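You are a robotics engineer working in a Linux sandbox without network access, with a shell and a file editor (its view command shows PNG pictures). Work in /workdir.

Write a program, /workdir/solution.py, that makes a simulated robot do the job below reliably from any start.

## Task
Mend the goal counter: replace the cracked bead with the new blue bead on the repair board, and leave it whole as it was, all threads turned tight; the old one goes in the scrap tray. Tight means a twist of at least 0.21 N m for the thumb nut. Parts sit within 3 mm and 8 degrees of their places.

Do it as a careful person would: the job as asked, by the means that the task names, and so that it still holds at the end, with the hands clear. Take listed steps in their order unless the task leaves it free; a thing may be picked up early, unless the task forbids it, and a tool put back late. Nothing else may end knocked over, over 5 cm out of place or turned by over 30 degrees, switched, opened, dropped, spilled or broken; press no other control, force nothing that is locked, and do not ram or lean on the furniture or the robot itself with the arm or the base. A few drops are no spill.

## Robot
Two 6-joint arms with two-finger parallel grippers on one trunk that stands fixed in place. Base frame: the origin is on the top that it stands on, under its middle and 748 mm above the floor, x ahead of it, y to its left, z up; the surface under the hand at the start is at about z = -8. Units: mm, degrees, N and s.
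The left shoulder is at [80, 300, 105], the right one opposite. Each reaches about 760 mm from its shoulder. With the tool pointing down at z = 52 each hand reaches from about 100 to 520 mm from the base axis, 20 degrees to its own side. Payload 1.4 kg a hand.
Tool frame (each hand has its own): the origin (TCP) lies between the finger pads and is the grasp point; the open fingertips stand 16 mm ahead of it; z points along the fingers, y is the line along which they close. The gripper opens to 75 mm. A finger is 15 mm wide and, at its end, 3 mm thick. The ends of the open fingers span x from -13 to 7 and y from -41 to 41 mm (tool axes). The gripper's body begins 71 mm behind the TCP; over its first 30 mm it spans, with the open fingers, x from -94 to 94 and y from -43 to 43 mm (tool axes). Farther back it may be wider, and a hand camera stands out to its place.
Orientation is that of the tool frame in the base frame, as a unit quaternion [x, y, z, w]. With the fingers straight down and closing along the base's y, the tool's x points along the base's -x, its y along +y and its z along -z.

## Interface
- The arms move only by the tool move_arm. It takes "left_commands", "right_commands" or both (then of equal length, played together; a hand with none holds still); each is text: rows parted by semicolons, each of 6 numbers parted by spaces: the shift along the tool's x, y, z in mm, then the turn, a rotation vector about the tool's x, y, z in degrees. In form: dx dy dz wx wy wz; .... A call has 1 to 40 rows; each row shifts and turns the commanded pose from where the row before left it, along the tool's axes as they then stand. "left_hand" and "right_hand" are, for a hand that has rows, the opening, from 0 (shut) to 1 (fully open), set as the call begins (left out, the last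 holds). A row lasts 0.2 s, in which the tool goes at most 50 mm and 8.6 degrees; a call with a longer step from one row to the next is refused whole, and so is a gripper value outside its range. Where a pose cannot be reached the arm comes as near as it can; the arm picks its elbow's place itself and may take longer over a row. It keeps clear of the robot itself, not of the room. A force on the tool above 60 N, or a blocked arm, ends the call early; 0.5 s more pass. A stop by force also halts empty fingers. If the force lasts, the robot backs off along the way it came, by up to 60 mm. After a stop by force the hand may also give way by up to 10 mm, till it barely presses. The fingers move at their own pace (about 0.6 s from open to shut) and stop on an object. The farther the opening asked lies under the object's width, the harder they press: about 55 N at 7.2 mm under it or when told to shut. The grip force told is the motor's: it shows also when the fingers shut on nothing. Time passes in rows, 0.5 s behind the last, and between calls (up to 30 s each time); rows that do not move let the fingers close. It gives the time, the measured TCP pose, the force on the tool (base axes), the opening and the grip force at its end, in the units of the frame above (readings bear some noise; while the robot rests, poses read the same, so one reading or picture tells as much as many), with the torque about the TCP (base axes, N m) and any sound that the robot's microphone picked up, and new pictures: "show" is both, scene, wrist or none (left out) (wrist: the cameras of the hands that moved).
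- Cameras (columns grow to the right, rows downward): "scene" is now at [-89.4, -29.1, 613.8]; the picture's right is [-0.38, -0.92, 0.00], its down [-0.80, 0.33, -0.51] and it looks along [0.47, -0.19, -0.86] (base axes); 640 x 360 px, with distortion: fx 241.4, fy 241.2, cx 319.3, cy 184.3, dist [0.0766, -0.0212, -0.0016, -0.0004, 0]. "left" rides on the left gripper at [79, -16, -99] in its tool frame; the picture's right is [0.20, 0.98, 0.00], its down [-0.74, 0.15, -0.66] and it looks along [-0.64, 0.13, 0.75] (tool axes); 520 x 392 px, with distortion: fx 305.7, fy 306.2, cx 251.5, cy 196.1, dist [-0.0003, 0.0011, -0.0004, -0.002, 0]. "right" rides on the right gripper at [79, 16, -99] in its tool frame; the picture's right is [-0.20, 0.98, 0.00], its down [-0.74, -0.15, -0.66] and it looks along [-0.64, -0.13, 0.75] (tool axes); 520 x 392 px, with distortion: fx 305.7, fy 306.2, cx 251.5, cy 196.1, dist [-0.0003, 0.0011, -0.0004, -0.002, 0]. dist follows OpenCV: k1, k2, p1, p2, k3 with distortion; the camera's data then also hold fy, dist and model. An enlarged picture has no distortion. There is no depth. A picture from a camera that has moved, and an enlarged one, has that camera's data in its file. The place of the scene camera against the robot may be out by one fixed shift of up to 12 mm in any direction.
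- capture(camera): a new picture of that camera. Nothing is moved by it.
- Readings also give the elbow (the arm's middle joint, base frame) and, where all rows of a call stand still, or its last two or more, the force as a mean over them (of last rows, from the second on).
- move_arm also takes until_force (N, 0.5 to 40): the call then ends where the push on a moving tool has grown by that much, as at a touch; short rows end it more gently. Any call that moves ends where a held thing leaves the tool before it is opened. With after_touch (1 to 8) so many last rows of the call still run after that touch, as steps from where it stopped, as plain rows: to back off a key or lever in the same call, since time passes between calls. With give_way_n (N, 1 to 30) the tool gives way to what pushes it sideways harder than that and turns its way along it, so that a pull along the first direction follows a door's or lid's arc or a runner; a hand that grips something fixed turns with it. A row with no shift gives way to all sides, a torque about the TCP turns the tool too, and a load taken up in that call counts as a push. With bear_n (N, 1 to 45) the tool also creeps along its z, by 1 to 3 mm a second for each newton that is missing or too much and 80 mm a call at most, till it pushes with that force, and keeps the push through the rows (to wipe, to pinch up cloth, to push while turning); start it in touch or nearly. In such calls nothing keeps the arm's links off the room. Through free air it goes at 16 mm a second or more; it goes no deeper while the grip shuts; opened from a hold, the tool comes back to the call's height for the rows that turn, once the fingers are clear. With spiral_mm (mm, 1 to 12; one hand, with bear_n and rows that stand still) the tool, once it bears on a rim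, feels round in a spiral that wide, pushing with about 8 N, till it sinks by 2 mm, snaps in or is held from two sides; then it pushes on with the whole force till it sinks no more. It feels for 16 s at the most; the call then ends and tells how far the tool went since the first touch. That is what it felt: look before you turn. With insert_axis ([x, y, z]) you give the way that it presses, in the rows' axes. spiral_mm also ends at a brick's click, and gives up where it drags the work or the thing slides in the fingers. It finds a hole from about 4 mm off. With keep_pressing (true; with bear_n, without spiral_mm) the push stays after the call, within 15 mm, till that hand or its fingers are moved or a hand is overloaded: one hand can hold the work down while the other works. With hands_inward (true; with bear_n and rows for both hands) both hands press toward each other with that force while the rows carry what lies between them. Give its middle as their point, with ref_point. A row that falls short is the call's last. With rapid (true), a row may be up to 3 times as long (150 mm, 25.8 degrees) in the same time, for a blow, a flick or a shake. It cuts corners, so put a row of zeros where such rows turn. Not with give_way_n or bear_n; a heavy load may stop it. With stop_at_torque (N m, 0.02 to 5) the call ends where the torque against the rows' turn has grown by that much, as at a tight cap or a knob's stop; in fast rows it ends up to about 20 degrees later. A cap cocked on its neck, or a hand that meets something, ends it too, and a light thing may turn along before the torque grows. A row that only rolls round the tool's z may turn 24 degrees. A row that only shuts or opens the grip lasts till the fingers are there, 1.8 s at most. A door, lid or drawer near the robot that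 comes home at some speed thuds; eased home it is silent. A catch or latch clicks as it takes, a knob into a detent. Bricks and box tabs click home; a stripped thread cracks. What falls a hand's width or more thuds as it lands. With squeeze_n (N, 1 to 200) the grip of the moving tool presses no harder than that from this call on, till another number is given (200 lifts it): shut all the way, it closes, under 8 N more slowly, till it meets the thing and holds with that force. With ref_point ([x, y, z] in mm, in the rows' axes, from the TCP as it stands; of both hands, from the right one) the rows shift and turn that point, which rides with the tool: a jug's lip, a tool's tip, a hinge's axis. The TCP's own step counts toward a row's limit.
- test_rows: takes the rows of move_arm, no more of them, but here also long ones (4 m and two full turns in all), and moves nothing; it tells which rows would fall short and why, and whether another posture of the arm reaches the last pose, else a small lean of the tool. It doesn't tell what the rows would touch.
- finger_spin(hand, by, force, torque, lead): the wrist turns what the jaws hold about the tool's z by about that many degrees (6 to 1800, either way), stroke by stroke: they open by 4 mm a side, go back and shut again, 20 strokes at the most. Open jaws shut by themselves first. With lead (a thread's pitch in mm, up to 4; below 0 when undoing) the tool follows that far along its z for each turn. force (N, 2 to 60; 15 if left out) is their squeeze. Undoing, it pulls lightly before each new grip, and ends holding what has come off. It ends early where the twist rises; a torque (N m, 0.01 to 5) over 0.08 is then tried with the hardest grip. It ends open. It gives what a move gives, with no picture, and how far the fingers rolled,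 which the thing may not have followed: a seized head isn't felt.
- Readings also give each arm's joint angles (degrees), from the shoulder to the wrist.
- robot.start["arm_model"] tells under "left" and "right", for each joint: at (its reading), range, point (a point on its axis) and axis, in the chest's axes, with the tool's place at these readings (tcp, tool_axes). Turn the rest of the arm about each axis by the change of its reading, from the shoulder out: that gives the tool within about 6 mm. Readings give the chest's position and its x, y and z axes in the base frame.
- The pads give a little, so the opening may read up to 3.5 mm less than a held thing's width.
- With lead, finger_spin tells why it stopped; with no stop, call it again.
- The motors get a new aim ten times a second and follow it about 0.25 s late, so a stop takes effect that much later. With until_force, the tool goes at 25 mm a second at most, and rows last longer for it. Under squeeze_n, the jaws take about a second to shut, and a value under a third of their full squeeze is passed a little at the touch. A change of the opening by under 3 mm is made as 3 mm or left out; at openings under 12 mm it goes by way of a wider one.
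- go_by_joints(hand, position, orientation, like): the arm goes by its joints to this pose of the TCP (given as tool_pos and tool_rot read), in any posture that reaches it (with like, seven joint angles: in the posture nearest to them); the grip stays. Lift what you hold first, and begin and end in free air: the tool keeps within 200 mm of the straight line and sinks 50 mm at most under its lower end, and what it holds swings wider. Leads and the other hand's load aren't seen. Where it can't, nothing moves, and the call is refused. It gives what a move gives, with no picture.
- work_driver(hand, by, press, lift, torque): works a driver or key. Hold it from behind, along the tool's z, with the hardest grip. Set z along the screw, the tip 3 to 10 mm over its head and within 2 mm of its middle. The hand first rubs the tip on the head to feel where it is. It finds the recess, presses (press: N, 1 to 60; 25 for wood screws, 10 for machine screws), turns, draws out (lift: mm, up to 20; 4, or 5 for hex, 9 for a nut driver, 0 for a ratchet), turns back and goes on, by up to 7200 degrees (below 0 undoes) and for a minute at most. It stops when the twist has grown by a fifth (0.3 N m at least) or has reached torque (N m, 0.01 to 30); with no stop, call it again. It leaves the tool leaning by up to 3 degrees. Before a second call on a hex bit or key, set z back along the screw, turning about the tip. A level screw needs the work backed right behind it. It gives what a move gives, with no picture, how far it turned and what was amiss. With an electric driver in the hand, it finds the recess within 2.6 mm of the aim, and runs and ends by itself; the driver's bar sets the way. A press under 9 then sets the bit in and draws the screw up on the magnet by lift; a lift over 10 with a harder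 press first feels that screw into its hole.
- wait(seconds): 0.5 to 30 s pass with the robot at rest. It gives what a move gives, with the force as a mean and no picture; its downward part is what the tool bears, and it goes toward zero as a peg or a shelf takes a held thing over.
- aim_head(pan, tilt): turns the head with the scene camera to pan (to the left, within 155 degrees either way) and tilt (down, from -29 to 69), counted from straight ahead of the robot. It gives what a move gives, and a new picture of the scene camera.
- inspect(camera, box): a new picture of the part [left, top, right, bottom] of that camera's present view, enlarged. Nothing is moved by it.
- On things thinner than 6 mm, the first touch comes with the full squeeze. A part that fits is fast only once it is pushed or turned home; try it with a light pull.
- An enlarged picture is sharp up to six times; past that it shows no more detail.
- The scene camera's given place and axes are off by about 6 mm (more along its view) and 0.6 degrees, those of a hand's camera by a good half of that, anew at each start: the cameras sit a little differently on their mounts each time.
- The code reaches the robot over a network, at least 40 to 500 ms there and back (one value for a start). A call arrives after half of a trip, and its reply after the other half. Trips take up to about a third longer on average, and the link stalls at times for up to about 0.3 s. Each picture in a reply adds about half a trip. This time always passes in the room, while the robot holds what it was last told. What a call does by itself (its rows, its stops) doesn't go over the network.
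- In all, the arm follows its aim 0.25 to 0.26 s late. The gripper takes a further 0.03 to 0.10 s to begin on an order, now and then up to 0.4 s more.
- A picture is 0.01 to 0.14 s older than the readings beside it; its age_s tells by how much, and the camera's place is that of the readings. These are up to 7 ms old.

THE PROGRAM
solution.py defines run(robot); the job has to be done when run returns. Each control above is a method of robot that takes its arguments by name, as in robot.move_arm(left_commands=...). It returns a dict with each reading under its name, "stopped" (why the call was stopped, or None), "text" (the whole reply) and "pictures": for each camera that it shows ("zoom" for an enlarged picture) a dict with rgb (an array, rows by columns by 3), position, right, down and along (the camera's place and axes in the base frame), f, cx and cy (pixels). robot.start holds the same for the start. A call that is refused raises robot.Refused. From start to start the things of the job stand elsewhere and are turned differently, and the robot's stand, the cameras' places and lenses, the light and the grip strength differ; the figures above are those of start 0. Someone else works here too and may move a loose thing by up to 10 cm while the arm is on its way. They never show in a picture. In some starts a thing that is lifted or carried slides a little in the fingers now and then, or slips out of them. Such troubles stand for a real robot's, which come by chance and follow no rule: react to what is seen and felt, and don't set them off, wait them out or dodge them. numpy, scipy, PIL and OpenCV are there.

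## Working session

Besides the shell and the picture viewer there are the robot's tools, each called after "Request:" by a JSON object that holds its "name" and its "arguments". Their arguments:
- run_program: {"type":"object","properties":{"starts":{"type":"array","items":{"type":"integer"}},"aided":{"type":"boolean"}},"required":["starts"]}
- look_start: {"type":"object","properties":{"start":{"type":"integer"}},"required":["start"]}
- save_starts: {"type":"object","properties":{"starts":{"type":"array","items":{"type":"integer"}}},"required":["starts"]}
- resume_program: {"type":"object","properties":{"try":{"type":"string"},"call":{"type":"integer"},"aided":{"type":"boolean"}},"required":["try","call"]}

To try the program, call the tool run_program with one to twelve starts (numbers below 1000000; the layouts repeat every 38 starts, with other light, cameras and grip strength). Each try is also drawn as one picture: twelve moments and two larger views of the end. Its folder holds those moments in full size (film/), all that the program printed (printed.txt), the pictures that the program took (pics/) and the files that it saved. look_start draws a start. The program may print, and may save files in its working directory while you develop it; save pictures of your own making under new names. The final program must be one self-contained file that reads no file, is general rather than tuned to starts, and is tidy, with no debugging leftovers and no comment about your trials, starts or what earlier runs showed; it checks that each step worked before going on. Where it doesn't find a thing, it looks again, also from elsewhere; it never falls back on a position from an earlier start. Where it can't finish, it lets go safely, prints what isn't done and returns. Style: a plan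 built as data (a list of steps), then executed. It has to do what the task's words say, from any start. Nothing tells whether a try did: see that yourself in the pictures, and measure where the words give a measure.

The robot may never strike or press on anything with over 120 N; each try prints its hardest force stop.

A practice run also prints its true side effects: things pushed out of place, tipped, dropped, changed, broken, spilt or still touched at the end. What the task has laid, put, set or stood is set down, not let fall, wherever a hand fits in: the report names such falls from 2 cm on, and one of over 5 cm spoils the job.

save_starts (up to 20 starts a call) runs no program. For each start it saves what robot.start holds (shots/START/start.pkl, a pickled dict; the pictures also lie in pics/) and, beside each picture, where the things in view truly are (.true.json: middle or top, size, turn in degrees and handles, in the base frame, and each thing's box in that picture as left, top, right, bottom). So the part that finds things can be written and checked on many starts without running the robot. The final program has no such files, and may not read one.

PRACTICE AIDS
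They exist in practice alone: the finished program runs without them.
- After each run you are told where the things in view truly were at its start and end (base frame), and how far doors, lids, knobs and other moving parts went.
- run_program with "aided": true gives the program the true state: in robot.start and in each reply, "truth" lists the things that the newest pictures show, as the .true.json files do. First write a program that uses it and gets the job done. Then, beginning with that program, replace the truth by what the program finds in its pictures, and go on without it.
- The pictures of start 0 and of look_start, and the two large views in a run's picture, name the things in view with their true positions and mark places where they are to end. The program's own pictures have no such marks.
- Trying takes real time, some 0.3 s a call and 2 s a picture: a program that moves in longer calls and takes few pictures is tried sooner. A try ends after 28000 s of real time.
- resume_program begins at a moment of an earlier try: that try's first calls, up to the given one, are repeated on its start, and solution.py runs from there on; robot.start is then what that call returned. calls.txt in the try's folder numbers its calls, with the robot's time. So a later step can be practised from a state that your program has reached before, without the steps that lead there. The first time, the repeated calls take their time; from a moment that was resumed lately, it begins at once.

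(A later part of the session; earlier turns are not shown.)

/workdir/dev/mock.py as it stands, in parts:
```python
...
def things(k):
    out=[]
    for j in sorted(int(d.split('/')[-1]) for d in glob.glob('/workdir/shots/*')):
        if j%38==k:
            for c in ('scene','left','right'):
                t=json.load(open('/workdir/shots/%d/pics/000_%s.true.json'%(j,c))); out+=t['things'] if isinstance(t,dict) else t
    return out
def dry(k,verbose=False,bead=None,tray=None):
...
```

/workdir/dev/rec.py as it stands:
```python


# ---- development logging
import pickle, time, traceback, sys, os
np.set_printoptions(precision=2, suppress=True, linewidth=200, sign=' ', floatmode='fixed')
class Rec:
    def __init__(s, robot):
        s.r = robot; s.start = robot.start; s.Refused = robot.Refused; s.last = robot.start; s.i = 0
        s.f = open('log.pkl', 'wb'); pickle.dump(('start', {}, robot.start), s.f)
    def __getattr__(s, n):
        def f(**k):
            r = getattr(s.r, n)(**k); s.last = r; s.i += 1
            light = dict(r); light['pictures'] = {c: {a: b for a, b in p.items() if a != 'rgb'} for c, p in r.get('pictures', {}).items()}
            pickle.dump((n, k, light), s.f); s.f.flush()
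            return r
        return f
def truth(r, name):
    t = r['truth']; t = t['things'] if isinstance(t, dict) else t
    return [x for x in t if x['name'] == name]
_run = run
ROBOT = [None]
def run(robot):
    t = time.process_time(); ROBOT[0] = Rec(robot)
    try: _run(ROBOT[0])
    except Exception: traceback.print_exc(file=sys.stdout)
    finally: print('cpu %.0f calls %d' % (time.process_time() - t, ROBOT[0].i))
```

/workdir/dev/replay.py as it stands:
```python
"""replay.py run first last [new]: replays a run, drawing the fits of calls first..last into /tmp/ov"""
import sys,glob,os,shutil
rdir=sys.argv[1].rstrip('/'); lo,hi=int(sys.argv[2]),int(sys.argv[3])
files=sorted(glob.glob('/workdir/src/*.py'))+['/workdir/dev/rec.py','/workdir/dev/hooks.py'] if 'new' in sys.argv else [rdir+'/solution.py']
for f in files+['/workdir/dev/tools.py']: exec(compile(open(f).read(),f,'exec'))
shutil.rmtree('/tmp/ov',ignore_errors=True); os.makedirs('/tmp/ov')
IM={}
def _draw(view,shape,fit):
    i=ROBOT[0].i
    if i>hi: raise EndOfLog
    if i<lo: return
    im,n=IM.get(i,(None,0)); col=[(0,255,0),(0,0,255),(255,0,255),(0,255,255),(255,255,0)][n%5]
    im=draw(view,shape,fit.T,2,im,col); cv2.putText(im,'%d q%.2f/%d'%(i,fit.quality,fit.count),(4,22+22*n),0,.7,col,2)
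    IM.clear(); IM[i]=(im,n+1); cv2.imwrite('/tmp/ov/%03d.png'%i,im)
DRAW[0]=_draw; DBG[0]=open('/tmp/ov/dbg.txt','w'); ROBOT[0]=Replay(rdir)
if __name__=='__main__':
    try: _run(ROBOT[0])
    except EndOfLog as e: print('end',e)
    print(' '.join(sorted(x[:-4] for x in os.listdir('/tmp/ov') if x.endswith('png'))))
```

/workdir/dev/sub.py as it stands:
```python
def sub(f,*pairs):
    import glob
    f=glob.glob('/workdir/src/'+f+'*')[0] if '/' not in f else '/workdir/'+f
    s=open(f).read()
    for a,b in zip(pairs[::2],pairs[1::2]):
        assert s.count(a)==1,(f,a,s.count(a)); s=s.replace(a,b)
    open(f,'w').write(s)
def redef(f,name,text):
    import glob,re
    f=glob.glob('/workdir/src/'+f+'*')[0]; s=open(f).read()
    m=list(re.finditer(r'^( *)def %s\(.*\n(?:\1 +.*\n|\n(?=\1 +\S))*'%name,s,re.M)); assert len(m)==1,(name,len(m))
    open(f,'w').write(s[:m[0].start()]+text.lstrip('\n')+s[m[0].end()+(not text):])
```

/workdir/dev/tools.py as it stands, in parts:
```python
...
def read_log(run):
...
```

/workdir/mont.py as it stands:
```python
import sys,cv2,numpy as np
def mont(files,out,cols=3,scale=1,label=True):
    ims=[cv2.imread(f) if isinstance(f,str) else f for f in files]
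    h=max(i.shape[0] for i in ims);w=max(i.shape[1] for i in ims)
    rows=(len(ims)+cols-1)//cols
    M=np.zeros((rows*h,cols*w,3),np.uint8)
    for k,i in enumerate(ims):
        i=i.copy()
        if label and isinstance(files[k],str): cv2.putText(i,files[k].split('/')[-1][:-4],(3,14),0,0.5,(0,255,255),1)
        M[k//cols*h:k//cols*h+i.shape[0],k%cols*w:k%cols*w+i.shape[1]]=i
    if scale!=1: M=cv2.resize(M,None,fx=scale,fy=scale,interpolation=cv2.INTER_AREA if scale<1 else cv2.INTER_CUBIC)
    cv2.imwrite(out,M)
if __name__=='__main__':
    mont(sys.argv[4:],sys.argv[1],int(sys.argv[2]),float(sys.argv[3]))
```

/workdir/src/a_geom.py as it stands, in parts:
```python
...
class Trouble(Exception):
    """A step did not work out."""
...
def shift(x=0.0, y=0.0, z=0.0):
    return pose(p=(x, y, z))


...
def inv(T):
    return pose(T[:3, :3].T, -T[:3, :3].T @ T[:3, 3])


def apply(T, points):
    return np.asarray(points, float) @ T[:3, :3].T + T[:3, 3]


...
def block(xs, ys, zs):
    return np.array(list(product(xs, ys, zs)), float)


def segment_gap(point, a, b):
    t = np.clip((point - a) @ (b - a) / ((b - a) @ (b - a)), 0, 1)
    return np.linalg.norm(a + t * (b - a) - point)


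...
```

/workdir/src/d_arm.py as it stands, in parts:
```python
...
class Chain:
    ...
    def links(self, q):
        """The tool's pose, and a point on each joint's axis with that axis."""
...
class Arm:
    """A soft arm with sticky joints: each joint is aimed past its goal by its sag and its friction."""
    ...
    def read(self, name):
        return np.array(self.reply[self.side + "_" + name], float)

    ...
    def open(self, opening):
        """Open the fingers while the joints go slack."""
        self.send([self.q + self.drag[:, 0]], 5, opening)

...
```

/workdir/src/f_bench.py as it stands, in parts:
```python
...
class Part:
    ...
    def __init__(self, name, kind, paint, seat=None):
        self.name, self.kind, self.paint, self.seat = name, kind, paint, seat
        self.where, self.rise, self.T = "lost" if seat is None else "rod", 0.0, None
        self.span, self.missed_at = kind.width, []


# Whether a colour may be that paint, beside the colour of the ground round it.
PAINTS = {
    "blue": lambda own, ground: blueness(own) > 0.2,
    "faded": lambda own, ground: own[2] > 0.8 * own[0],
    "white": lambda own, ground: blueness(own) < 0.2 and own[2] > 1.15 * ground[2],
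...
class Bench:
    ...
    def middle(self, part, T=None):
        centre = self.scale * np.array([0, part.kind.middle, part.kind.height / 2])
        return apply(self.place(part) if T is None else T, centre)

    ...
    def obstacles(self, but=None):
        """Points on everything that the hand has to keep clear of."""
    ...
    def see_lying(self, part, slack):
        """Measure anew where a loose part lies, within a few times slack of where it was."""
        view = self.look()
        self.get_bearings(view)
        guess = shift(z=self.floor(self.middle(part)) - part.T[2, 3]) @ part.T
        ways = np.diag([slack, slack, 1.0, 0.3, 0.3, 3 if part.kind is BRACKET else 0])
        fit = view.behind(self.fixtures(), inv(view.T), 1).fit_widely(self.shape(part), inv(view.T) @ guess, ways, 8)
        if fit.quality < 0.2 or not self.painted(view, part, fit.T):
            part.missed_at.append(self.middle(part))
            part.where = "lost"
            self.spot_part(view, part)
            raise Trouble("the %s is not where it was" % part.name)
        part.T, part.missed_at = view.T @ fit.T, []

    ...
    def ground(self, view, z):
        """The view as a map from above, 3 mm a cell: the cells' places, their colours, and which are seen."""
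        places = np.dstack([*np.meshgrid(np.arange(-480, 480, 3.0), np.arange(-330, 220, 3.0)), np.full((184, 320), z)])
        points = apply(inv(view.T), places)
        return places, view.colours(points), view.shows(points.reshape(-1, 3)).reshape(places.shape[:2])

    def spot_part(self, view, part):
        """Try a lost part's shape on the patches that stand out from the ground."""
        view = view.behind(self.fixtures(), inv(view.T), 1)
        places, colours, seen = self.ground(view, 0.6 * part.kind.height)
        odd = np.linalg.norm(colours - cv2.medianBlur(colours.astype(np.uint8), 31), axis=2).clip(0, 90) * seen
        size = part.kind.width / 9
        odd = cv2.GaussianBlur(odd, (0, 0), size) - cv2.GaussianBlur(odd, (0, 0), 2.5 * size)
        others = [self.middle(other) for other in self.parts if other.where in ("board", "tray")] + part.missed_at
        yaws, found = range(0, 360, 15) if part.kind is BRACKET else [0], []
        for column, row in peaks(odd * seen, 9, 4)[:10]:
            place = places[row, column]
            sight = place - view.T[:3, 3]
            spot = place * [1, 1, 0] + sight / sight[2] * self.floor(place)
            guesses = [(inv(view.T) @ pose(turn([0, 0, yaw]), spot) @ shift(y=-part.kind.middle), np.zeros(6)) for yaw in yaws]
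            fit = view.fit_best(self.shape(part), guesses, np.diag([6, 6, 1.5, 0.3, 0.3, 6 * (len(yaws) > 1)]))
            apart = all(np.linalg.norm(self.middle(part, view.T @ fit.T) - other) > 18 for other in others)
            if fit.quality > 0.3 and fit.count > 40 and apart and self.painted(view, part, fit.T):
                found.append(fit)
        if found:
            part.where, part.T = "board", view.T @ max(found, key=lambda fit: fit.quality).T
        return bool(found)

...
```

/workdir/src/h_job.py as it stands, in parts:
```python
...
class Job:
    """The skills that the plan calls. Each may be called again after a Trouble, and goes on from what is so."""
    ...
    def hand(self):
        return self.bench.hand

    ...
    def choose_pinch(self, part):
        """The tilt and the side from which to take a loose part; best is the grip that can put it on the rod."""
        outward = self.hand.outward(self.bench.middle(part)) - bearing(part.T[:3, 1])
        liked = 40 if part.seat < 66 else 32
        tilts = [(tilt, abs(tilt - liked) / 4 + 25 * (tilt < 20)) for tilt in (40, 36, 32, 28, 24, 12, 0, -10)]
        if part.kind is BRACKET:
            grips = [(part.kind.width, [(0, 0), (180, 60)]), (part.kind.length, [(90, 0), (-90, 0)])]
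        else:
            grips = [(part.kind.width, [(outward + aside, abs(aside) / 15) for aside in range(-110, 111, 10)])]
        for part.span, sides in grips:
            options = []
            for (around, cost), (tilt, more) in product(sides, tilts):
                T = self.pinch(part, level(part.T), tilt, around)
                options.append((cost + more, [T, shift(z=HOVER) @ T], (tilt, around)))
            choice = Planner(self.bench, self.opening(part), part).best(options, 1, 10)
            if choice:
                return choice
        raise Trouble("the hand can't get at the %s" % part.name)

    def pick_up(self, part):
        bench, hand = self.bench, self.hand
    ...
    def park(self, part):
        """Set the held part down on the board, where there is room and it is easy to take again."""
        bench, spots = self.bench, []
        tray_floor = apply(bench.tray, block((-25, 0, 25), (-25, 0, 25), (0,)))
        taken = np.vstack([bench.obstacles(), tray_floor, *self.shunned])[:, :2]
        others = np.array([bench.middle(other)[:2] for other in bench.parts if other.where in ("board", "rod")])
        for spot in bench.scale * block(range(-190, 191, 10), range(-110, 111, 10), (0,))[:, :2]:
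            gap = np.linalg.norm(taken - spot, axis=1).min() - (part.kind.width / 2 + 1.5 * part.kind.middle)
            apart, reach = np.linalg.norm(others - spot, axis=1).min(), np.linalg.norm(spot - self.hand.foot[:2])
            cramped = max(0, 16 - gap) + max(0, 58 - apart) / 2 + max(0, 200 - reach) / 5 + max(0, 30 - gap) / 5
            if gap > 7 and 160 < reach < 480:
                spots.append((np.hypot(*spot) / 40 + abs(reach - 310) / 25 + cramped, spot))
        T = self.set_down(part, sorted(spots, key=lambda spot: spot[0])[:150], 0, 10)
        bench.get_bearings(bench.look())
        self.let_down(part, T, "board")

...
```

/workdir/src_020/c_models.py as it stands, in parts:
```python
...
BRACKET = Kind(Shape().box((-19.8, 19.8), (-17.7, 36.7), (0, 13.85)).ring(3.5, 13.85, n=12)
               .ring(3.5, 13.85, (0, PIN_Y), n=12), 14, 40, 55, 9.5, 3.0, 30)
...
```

```bash
cd /workdir && cat > dev/mc.py <<'E'
"""mc.py layouts: can a part still be taken after someone has moved it?"""
import sys; args=sys.argv[1:]; __name__='x'; exec(open('/workdir/dev/mock.py').read())
import collections; N=collections.Counter(); BAD=[]; rng=np.random.default_rng(1); _pick=Job.pick_up
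def self_ok(a,path,last):
    for q in path[-last:]:
        T,P,_=a.chain.links(q); f=P[0]*[1,1,0]; lens=apply(T,(85,17*(1 if a.side=='right' else -1),-110))
        if segment_gap(lens,f+[0,76,25],f+[0,-76,25])<69 or np.linalg.norm((T[:3,3]-f)[:2])<135: return False
    return True
def pick(j,part):
    Arm.clears_itself=self_ok; T0=part.T; be=j.bench; pts=np.vstack([be.obstacles(part),apply(be.tray,block((-25,0,25),(-25,0,25),(0,)))]); n=0
    for _ in range(60):
        a=rng.uniform(0,6.283); part.T=shift(*rng.uniform(40,90)*np.array([np.cos(a),np.sin(a)]))@T0; m=be.middle(part)
        loc=apply(inv(part.T),pts)[:,:2]-[0,part.kind.middle]
        gap=(abs(loc)-[20,28]).max(1).min() if part.kind is BRACKET else np.hypot(*loc.T).min()-part.kind.width/2
        if gap<6 or abs(m[0])>225*be.scale or abs(m[1])>140*be.scale: continue
        try: c=j.choose_pinch(part); N[part.name,'ok' if c[0]>=24 and (part.kind is not BRACKET or c[1]==0) else 'awkward']+=1
        except Trouble: N[part.name,'fail']+=1; BAD.append((k,part.name,m[:2].round().tolist(),'gap %.0f'%gap,'reach %.0f'%np.hypot(*(m-j.hand.foot)[:2])))
        n+=1
        if n>=(12 if part.kind is BRACKET else 4): break
    part.T=T0; return _pick(j,part)
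Job.pick_up=pick; _print=print; print=lambda *a,**k: _print(*a) if 'Trying' in str(a[0]) else None
for k in map(int,args): dry(k)
_print(sorted(N.items())); [_print(*b) for b in BAD]
E
(python3 dev/mc.py $(seq 0 2 36) > /tmp/a.txt &  python3 dev/mc.py $(seq 1 2 37) > /tmp/b.txt; wait); cat /tmp/a.txt /tmp/b.txt | cut -c1-700
```

```text
Trying to put on the new bead: the hand can't get at the new bead.
Trying to put on the new bead: the hand can't get at the new bead.
Trying to put on the new bead: the hand can't get at the new bead.
Trying to put on the new bead: the hand can't get at the new bead.
Trying to put on the new bead: the hand can't get at the new bead.
Trying to put on the new bead: the hand can't get at the new bead.
Trying to put on the new bead: the hand can't get at the new bead.
Trying to put on the new bead: the hand can't get at the new bead.
[(('blue bead', 'awkward'), 2), (('blue bead', 'ok'), 142), (('bumper', 'awkward'), 1), (('bumper', 'ok'), 71), (('end bracket', 'awkward'), 58), (('end bracket', 'fail'), 8), (('end bracket', 'ok'), 132), (('new bead', 'awkward'), 1), (('new bead', 'fail'), 1), (('new bead', 'ok'), 102), (('thumb nut', 'ok'), 72)]
2 end bracket [25.0, 92.0] gap 10 reach 395
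2 end bracket [40.0, 140.0] gap 59 reach 445
2 end bracket [37.0, 140.0] gap 59 reach 444
2 end bracket [38.0, 136.0] gap 55 reach 441
2 end bracket [45.0, 120.0] gap 41 reach 429
10 end bracket [7.0, 87.0] gap 6 reach 310
16 new bead [-163.0, -140.0] gap 52 reach 123
28 end bracket [8.0, 92.0] gap 8 reach 326
28 end bracket [9.0, 126.0] gap 40 reach 359
[(('blue bead', 'awkward'), 2), (('blue bead', 'ok'), 150), (('bumper', 'awkward'), 1), (('bumper', 'ok'), 75), (('end bracket', 'awkward'), 28), (('end bracket', 'fail'), 6), (('end bracket', 'ok'), 189), (('new bead', 'awkward'), 1), (('new bead', 'fail'), 1), (('new bead', 'ok'), 74), (('thumb nut', 'awkward'), 2), (('thumb nut', 'ok'), 74)]
7 new bead [-198.0, -143.0] gap 52 reach 110
13 end bracket [51.0, 137.0] gap 52 reach 435
15 end bracket [19.0, 127.0] gap 40 reach 416
15 end bracket [26.0, 94.0] gap 8 reach 382
15 end bracket [21.0, 123.0] gap 36 reach 412
21 end bracket [44.0, 83.0] gap 8 reach 356
31 end bracket [43.0, 136.0] gap 50 reach 447
```

```bash
cd /workdir && cat > /tmp/t.py <<'E'
import sys; __name__='x'; exec(open('/workdir/dev/mock.py').read())
o=[]
for k in range(38):
    t=things(k); nb=[x for x in t if x['name']=='blue bead' and x['centre'][2]<25]
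    if not nb:
        for r in glob.glob('runs/0[12]*_start%d'%k):
            if os.path.exists(r+'/log.pkl') and not nb:
                for x in read_log(r)[:60]:
                    tt=x[2].get('truth',[]); tt=tt['things'] if isinstance(tt,dict) else tt
                    nb+=[x for x in tt if x['name']=='blue bead' and x['centre'][2]<25]
    o.append('%d:%s'%(k,'%.0f'%min(np.hypot(nb[0]['centre'][0]-60,abs(nb[0]['centre'][1])-300),999) if nb else '?'))
print(*o)
E
python3 /tmp/t.py; for k in $(seq 0 2 36); do python3 - $k <<'E' &
E
done; wait; sed -i "s/_print(\*a) if 'Trying'/_print(k0[0],*a) if 'Trying'/; s/^for k in map(int,args): dry(k)/k0=[0]\nfor k in map(int,args): k0[0]=k; dry(k)/" dev/mc.py
cat > /tmp/e.py <<'E'
exec(open('dev/sub.py').read())
sub('h','''            if gap > 7 and 160 < reach < 480:
                spots.append((np.hypot(*spot) / 40 + abs(reach - 310) / 25 + cramped, spot))
''','''            shaded = max(0, 140 - np.linalg.norm(spot - [0, 110])) / (8 if part.kind is BRACKET else 60)
            if gap > 7 and 160 < reach < 480:
                spots.append((np.hypot(*spot) / 40 + abs(reach - 310) / 25 + cramped + shaded, spot))
''','''        raise Trouble("the hand can't get at the %s" % part.name)

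    def pick_up''','''        part.lose()
        raise Trouble("the hand can't get at the %s" % part.name)

    def pick_up''')
sub('f','''        self.span, self.missed_at = kind.width, []
''','''        self.span, self.missed_at = kind.width, []

    def lose(self):
        """The part is to be looked for elsewhere than where it was thought to lie."""
        self.where = "lost"
        self.missed_at.append(apply(self.T, (0, self.kind.middle, self.kind.height / 2)))
''','''            part.missed_at.append(self.middle(part))
            part.where = "lost"
''','''            part.lose()
''','''        places, colours, seen = self.ground(view, 0.6 * part.kind.height)
''','''        places, colours, seen = self.ground(view, 0.6 * part.kind.height)
        seen &= (places[..., 1] < 170) & (np.linalg.norm(places - view.T[:3, 3], axis=2) < 4.5 * view.T[2, 3])
''')
E
python3 /tmp/e.py; (python3 dev/mc.py $(seq 0 2 36) > /tmp/a.txt &  python3 dev/mc.py $(seq 1 2 37) > /tmp/b.txt; wait); cat /tmp/a.txt /tmp/b.txt | uniq | cut -c1-400; python3 dev/replay.py runs/023_start25 353 353 | tail -1; python3 mont.py /tmp/m.png 1 0.7 /tmp/ov/353.png
```

```text
0:153 1:305 2:209 3:235 4:241 5:233 6:138 7:156 8:360 9:329 10:238 11:329 12:327 13:280 14:159 15:224 16:123 17:310 18:329 19:318 20:273 21:202 22:280 23:397 24:342 25:198 26:216 27:318 28:245 29:374 30:262 31:324 32:244 33:366 34:162 35:380 36:234 37:329
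353Traceback (most recent call last):
  File "/workdir/dev/mc.py", line 23, in <module>
    for k in map(int,args): k0[0]=k; dry(k)
                                     ~~~^^^
  File "<string>", line 42, in dry
  File "/workdir/src/i_plan.py", line 38, in execute
    todo.skill(job, *todo.parts)
    ~~~~~~~~~~^^^^^^^^^^^^^^^^^^
  File "/workdir/src/h_job.py", line 344, in put_on
    felt = self.thread_on(part)
  File "/workdir/src/h_job.py", line 315, in thread_on
    self.fetch(part)
    ~~~~~~~~~~^^^^^^
  File "/workdir/src/h_job.py", line 230, in fetch
    self.pick_up(part)
    ~~~~~~~~~~~~^^^^^^
  File "/workdir/dev/mc.py", line 20, in pick
    part.T=T0; return _pick(j,part)
                      ~~~~~^^^^^^^^
  File "/workdir/src/h_job.py", line 156, in pick_up
    self.find(part)
    ~~~~~~~~~^^^^^^
  File "/workdir/src/h_job.py", line 124, in find
    if part.where == "lost" and not any(self.bench.spot_part(view, part) for view in self.views()):
                                    ~~~^^^^^^^^^^^^^^^^^^^^^^^^^^^^^^^^^^^^^^^^^^^^^^^^^^^^^^^^^^^
  File "/workdir/src/h_job.py", line 124, in <genexpr>
    if part.where == "lost" and not any(self.bench.spot_part(view, part) for view in self.views()):
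                                                                                     ~~~~~~~~~~^^
  File "/workdir/src/h_job.py", line 115, in views
    yield from islice(self.bench.head_views(), 2)
  File "/workdir/src/f_bench.py", line 142, in head_views
    view = self.head_zoom(apply(inv(camera), block((x - 120, x + 120), (y - 95, y + 95), (0,))))
  File "/workdir/src/f_bench.py", line 96, in head_zoom
    box = self.scene_view.frame(points, 1 / 6)
          ^^^^^^^^^^^^^^^^^^^^^
AttributeError: 'NoneType' object has no attribute 'frame'
Traceback (most recent call last):
  File "/workdir/dev/mc.py", line 23, in <module>
    for k in map(int,args): k0[0]=k; dry(k)
                                     ~~~^^^
  File "<string>", line 42, in dry
  File "/workdir/src/i_plan.py", line 38, in execute
    todo.skill(job, *todo.parts)
    ~~~~~~~~~~^^^^^^^^^^^^^^^^^^
  File "/workdir/src/h_job.py", line 344, in put_on
    felt = self.thread_on(part)
  File "/workdir/src/h_job.py", line 315, in thread_on
    self.fetch(part)
    ~~~~~~~~~~^^^^^^
  File "/workdir/src/h_job.py", line 230, in fetch
    self.pick_up(part)
    ~~~~~~~~~~~~^^^^^^
  File "/workdir/dev/mc.py", line 20, in pick
    part.T=T0; return _pick(j,part)
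                      ~~~~~^^^^^^^^
  File "/workdir/src/h_job.py", line 156, in pick_up
    self.find(part)
    ~~~~~~~~~^^^^^^
  File "/workdir/src/h_job.py", line 124, in find
    if part.where == "lost" and not any(self.bench.spot_part(view, part) for view in self.views()):
                                    ~~~^^^^^^^^^^^^^^^^^^^^^^^^^^^^^^^^^^^^^^^^^^^^^^^^^^^^^^^^^^^
  File "/workdir/src/h_job.py", line 124, in <genexpr>
    if part.where == "lost" and not any(self.bench.spot_part(view, part) for view in self.views()):
                                                                                     ~~~~~~~~~~^^
  File "/workdir/src/h_job.py", line 115, in views
    yield from islice(self.bench.head_views(), 2)
  File "/workdir/src/f_bench.py", line 142, in head_views
    view = self.head_zoom(apply(inv(camera), block((x - 120, x + 120), (y - 95, y + 95), (0,))))
  File "/workdir/src/f_bench.py", line 96, in head_zoom
    box = self.scene_view.frame(points, 1 / 6)
          ^^^^^^^^^^^^^^^^^^^^^
AttributeError: 'NoneType' object has no attribute 'frame'
```

View /tmp/m.png

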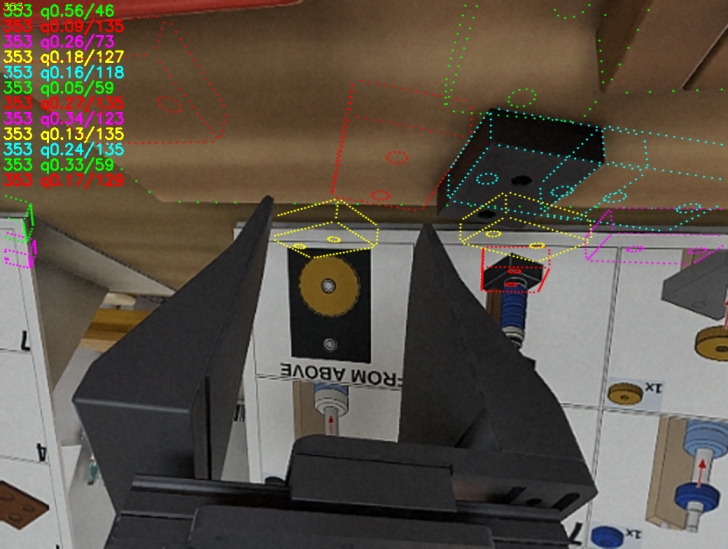

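```bash
cd /workdir && wc -l src/*.py && cat src/a_geom.py src/b_vision.py
```

```text
  122 src/a_geom.py
  220 src/b_vision.py
   57 src/c_models.py
  171 src/d_arm.py
  151 src/e_hand.py
  278 src/f_bench.py
   65 src/g_planner.py
  509 src/h_job.py
   54 src/i_plan.py
 1627 total
"""Mend the goal counter: swap its cracked bead for the new one and close it up again.

Everything is measured in the board frame: the origin lies on the board under the
rod, y points from the rod to the post, z up. Lengths are mm, angles degrees.
"""
import heapq
import re
from collections import namedtuple
from copy import copy
from itertools import islice, product

import cv2
import numpy as np
from scipy.spatial import ConvexHull
from scipy.spatial.transform import Rotation


class Trouble(Exception):
    """A step did not work out."""


class Slip(Trouble):
    """What was held has left the fingers, or has turned in them."""


# ---------------------------------------------------------------- geometry

def turn(vector):
    return Rotation.from_rotvec(np.radians(vector)).as_matrix()


def turn_of(R):
    return np.degrees(Rotation.from_matrix(R).as_rotvec())


def pose(R=np.eye(3), p=(0, 0, 0)):
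    T = np.eye(4)
    T[:3, :3], T[:3, 3] = R, p
    return T


def shift(x=0.0, y=0.0, z=0.0):
    return pose(p=(x, y, z))


def spin(yaw, about=(0, 0, 0)):
    """A turn round the vertical through a point."""
    R = turn([0, 0, yaw])
    return pose(R, about - R @ about)


def step(x):
    """The pose of a shift and a rotation vector."""
    return pose(turn(x[3:]), x[:3])


def step_of(T):
    return np.r_[T[:3, 3], turn_of(T[:3, :3])]


def inv(T):
    return pose(T[:3, :3].T, -T[:3, :3].T @ T[:3, 3])


def apply(T, points):
    return np.asarray(points, float) @ T[:3, :3].T + T[:3, 3]


def carry_steps(T):
    """Maps a small step in the frame T to the same motion in the frame that T is given in."""
    R = T[:3, :3]
    return np.block([[R, np.radians(np.cross(T[:3, 3], R.T).T)], [np.zeros((3, 3)), R]])


def blend(A, B, t):
    R = A[:3, :3] @ turn(t * turn_of(A[:3, :3].T @ B[:3, :3]))
    return pose(R, A[:3, 3] + t * (B[:3, 3] - A[:3, 3]))


def unit(v):
    return v / (np.linalg.norm(v, axis=-1, keepdims=True) + 1e-12)


def bearing(v):
    return np.degrees(np.arctan2(v[1], v[0]))


def wrap(angle, period=360):
    return (angle + period / 2) % period - period / 2


def level(T):
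    return shift(*T[:3, 3]) @ spin(bearing(T[:3, 0]))


def attitude(yaw, tilt):
    """Fingers down, tipped forward by tilt toward the bearing yaw; they close level."""
    return turn([0, 0, yaw]) @ turn([0, 180 - tilt, 0])


def yaw_tilt(T):
    yaw = wrap(bearing(T[:3, 1]) - 90)
    ahead = turn([0, 0, -yaw]) @ T[:3, 2]
    return yaw, np.degrees(np.arctan2(ahead[0], -ahead[2]))


def block(xs, ys, zs):
    return np.array(list(product(xs, ys, zs)), float)


def segment_gap(point, a, b):
    t = np.clip((point - a) @ (b - a) / ((b - a) @ (b - a)), 0, 1)
    return np.linalg.norm(a + t * (b - a) - point)


def eased(length):
    """Shares of a way of so many full steps, with a soft start and end."""
    n = int(length) + 3
    speed = np.minimum(np.minimum(np.arange(n) + 0.7, n - 0.3 - np.arange(n)), 2.7)
    return np.cumsum(speed) / speed.sum()


# ---------------------------------------------------------------- fitting shapes to pictures

class Shape:
    """Points on a thing's edges, and the convex solids that can hide them."""

    def __init__(self):
        self.points, self.tangents, self.walls, self.solids = [], [], [], []

    def solid(self, corners):
        self.solids.append(np.unique(ConvexHull(corners).equations.round(4), axis=0))
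        return self

    def line(self, a, b, n):
        a, b = np.array(a, float), np.array(b, float)
        self.points.append(a + np.outer((np.arange(n) + 1) / (n + 1), b - a))
        self.tangents.append(np.tile(unit(b - a), (n, 1)))
        return self

    def box(self, xs, ys, zs, n=(14, 18, 5)):
        for i, j in product((0, 1), repeat=2):
            self.line((xs[0], ys[i], zs[j]), (xs[1], ys[i], zs[j]), n[0])
            self.line((xs[i], ys[0], zs[j]), (xs[i], ys[1], zs[j]), n[1])
            self.line((xs[i], ys[j], zs[0]), (xs[i], ys[j], zs[1]), n[2])
        return self.solid(block(xs, ys, zs))

    def ring(self, r, z, at=(0, 0), n=36):
        a = np.arange(n) * 2 * np.pi / n
        self.points.append(np.c_[at[0] + r * np.cos(a), at[1] + r * np.sin(a), 0 * a + z])
        self.tangents.append(np.c_[-np.sin(a), np.cos(a), 0 * a])
        return self

    def lathe(self, profile, at=(0, 0), n=36, m=5):
        """An upright round solid, from (radius, height) pairs."""
        for r, z in profile:
            self.ring(r, z, at, n)
        for (r0, z0), (r1, z1) in zip(profile, profile[1:]):
            if r0 == r1:
                self.walls.append((np.array(at, float), r0, np.linspace(z0, z1, m + 2)[1:-1]))
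        return self.solid(np.vstack(self.points[-len(profile):]))

    def add(self, other, scale=1.0, T=np.eye(4)):
        """Take in another shape, which stands upright at T."""
        R, p = T[:3, :3], T[:3, 3]
        self.points += [apply(T, scale * points) for points in other.points]
        self.tangents += [tangents @ R.T for tangents in other.tangents]
        self.walls += [(scale * R[:2, :2] @ at + p[:2], scale * r, scale * z + p[2]) for at, r, z in other.walls]
        self.solids += [faces * [1, 1, 1, scale] @ inv(T) for faces in other.solids]
        return self

    def edges(self, eye):
        points, tangents = list(self.points), list(self.tangents)
        for at, r, z in self.walls:
            d = eye[:2] - at
            for sign in (1, -1):
                a = np.arctan2(d[1], d[0]) + sign * np.arccos(min(1, r / np.hypot(*d)))
                points.append(np.c_[np.tile(at + [r * np.cos(a), r * np.sin(a)], (len(z), 1)), z])
                tangents.append(np.tile([0, 0, 1.0], (len(z), 1)))
        return np.vstack(points), np.vstack(tangents)

    def hides(self, eye, points, grow=-0.08):
        hidden = np.zeros(len(points), bool)
        for faces in self.solids:
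            slope = (points - eye) @ faces[:, :3].T
            cut = (grow - faces[:, :3] @ eye - faces[:, 3]) / np.where(abs(slope) < 1e-9, 1e-9, slope)
            hidden |= np.where(slope < 0, cut, 0).max(1) < np.where(slope >= 0, cut, 1).min(1)
        return hidden


Fit = namedtuple("Fit", "T ways weight quality count")


class View:
    """An undistorted picture. Poses of things are given in the camera's frame."""

    def __init__(self, picture):
        self.f = np.array([picture["f"], picture.get("fy", picture["f"])])
        self.c = np.array([picture["cx"], picture["cy"]]) - 0.5
        axes = np.c_[picture["right"], picture["down"], picture["along"]]
        self.T = pose(turn(turn_of(axes)), picture["position"])
        self.rgb = np.ascontiguousarray(picture["rgb"])
        self.size = np.array(self.rgb.shape[1::-1])
        if "dist" in picture:
            K = np.array([[self.f[0], 0, self.c[0]], [0, self.f[1], self.c[1]], [0, 0, 1]])
            maps = cv2.initUndistortRectifyMap(K, np.array(picture["dist"], float), None, K,
                                               self.rgb.shape[1::-1], cv2.CV_32FC1)
            self.rgb = cv2.remap(self.rgb, *maps, cv2.INTER_CUBIC, borderMode=cv2.BORDER_REPLICATE)
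        self.image = cv2.GaussianBlur(20 * np.sqrt(self.rgb.astype(np.float32) + 20), (0, 0), 0.8)
        gx, gy = (cv2.Scharr(self.image, -1, *order, scale=1 / 32) for order in ((1, 0), (0, 1)))
        xx, yy, xy = (cv2.GaussianBlur(v.sum(2), (0, 0), 1.0) for v in (gx * gx, gy * gy, gx * gy))
        self.grain = cv2.GaussianBlur(np.dstack([xx - yy, 2 * xy]) / (xx + yy + 40)[..., None], (0, 0), 1.0)
        self.screens = []

    def pixels(self, points):
        return self.c + self.f * points[..., :2] / np.maximum(points[..., 2:], 1)

    def ray(self, uv):
        return np.r_[(uv - self.c) / self.f, 1]

    def inside(self, uv, margin=3):
        return ((uv > margin) & (uv < self.size - 1 - margin)).all(-1)

    def frame(self, points, least):
        """A box of the picture's own shape round the points, and at least that share of it."""
        uv = self.pixels(points).clip(0, self.size)
        half = self.size / 2 * np.clip((np.ptp(uv, axis=0) / self.size).max() + 0.04, least, 1)
        middle = np.clip((uv.min(0) + uv.max(0)) / 2, half, self.size - half)
        return [int(round(v)) for v in (*(middle - half), *(middle + half))]

    def behind(self, shape, T, grow):
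        """The same view, with one more thing that hides others."""
        view = copy(self)
        view.screens = self.screens + [(shape, T, grow)]
        return view

    def shows(self, points, margin=3):
        """Which points lie in the picture, with none of the screens (shape, pose, growth) before them."""
        ok = (points[:, 2] > 20) & self.inside(self.pixels(points), margin)
        for shape, T, grow in self.screens:
            ok[ok] = ~shape.hides(inv(T)[:3, 3], apply(inv(T), points[ok]), grow)
        return ok

    def outline(self, shape, T, margin=3):
        """The visible edge points: pixels, normals, and how a step of the shape moves the pixels."""
        eye, R = inv(T)[:3, 3], T[:3, :3]
        points, tangents = shape.edges(eye)
        ok = self.shows(apply(T, points), margin)
        ok[ok] = ~shape.hides(eye, points[ok])
        points, seen = points[ok], apply(T, points[ok])
        slope = (R[None, :2] - (seen[:, :2] / seen[:, 2:])[:, :, None] * R[2]) * (self.f / seen[:, 2:])[:, :, None]
        along = unit(np.einsum("nij,nj->ni", slope, tangents[ok]))
        motion = np.concatenate([slope, np.radians(np.cross(points[:, None], slope))], axis=2)
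        return self.pixels(seen), np.c_[-along[:, 1], along[:, 0]], motion

    def votes(self, uv, normals, reach):
        """How well the picture's grain follows the edges, for every shift within reach."""
        straight, slanted = (np.pad(self.grain[..., i], 2 * reach) for i in (0, 1))
        total = np.zeros((2 * reach + 1,) * 2, np.float32)
        ok = self.inside(uv, 1 - reach)
        for (u, v), (a, b) in zip(np.rint(uv[ok]).astype(int) + reach, normals[ok].astype(np.float32)):
            window = np.s_[v:v + 2 * reach + 1, u:u + 2 * reach + 1]
            total += (a * a - b * b) * straight[window] + 2 * a * b * slanted[window]
        return total

    def seek(self, uv, normals, reach):
        """The distance to the likeliest edge along each normal, and that edge's clearness."""
        steps = np.arange(-int(reach) - 3, int(reach) + 4, dtype=np.float32)
        profile = 0
        for side in range(-2, 3):
            grid = (uv + side * normals[:, ::-1] * [1, -1])[:, None] + steps[:, None] * normals[:, None]
            profile = profile + cv2.remap(self.image, grid.astype(np.float32), None, cv2.INTER_LINEAR,
                                          borderMode=cv2.BORDER_REPLICATE) / 5
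        slope = np.linalg.norm(profile[:, 2:] - profile[:, :-2], axis=2) / 2
        a, b, c = slope[:, :-2], slope[:, 1:-1], slope[:, 2:]
        at = steps[2:-2] + (0.5 * (a - c) / np.minimum(a - 2 * b + c, -1e-3)).clip(-0.5, 0.5)
        clear = ((b >= a) & (b > c) & (b > 1.5)) * b * b / (b * b + 36)
        best = np.arange(len(uv)), (clear * np.exp(-(at / reach) ** 2)).argmax(1)
        return at[best], clear[best]

    def search(self, shape, T, slack):
        """Slide the outline over the picture; gives the best score and the amounts of slack it takes."""
        motion = self.outline(shape, T, -40)[2]
        if len(motion) < 8:
            return 0.0, np.zeros(slack.shape[1])
        spread = motion.mean(0) @ slack
        solve = spread.T @ np.linalg.inv(spread @ spread.T + np.eye(2))
        reach = int(np.clip(3.5 * np.linalg.norm(spread, 2), 4, 90))
        uv, normals, _ = self.outline(shape, T, -reach)
        grid = np.dstack(np.meshgrid(*[np.arange(-reach, reach + 1)] * 2)) @ solve.T
        score = self.votes(uv, normals, reach) / (1 + ((grid ** 2).sum(2) / 25) ** 2)
        return score.max(), grid[np.unravel_index(score.argmax(), score.shape)]

    def fit(self, shape, T0, slack, ways=None):
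        """Fit a shape near T0. The columns of slack are the steps by which it may well be off."""
        if ways is None:
            ways = self.search(shape, T0, slack)[1]
        prior = np.eye(len(ways))
        for reach in (7, 5, 4, 3, 2, 1.5, 1.5):
            uv, normals, motion = self.outline(shape, T0 @ step(slack @ ways))
            if len(uv) < 8:
                return Fit(T0, 0 * ways, 0 * prior, 0.0, 0)
            gap, clear = self.seek(uv, normals, reach)
            J, change = np.einsum("ni,nij->nj", normals, motion) @ slack, 0 * ways
            for _ in range(4):
                agree = clear / (1 + ((gap - J @ change) / (0.35 * reach)) ** 2) ** 2
                weight = J.T @ (J * agree[:, None])
                change = np.linalg.solve(weight + prior, J.T @ (agree * gap) - ways)
            ways = ways + change
        return Fit(T0 @ step(slack @ ways), ways, weight, agree.mean(), len(uv))

    def fit_best(self, shape, guesses, slack, keep=3):
        """Search from many guesses, each a pose and amounts of slack; fit the likeliest and give the best."""
        found = [(self.search(shape, T @ step(slack @ ways), slack), T, ways) for T, ways in guesses]
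        found.sort(key=lambda item: -item[0][0])
        return max((self.fit(shape, T, slack, ways + more) for (_, more), T, ways in found[:keep]),
                   key=lambda fit: fit.quality)

    def fit_widely(self, shape, T, slack, tries=24):
        spread = np.random.default_rng(0).normal(size=(tries, slack.shape[1])) * np.linspace(0, 1.6, tries)[:, None] ** 0.5
        return self.fit_best(shape, [(T, ways) for ways in spread], slack)

    def colours(self, points):
        uv = self.pixels(points).reshape(-1, points.shape[-2], 2).astype(np.float32)
        return cv2.remap(self.rgb, uv, None, cv2.INTER_LINEAR).reshape(points.shape).astype(float)


def blueness(rgb):
    rgb = rgb.astype(np.float32)
    return (rgb[..., 2] - np.maximum(rgb[..., 0], rgb[..., 1])) / (rgb[..., 2] + 30)


def redness(rgb):
    return (rgb[..., 0] + np.minimum(rgb[..., 2], 0.6 * rgb[..., 0]) - 2 * rgb[..., 1]) / (rgb[..., 0] + 20)


def peaks(score, apart, least):
    """The (column, row) of a map's local maxima, best first."""
    rows, columns = np.nonzero((score >= cv2.dilate(score, np.ones((apart, apart)))) & (score > least))
    return np.c_[columns, rows][np.argsort(-score[rows, columns])]
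```

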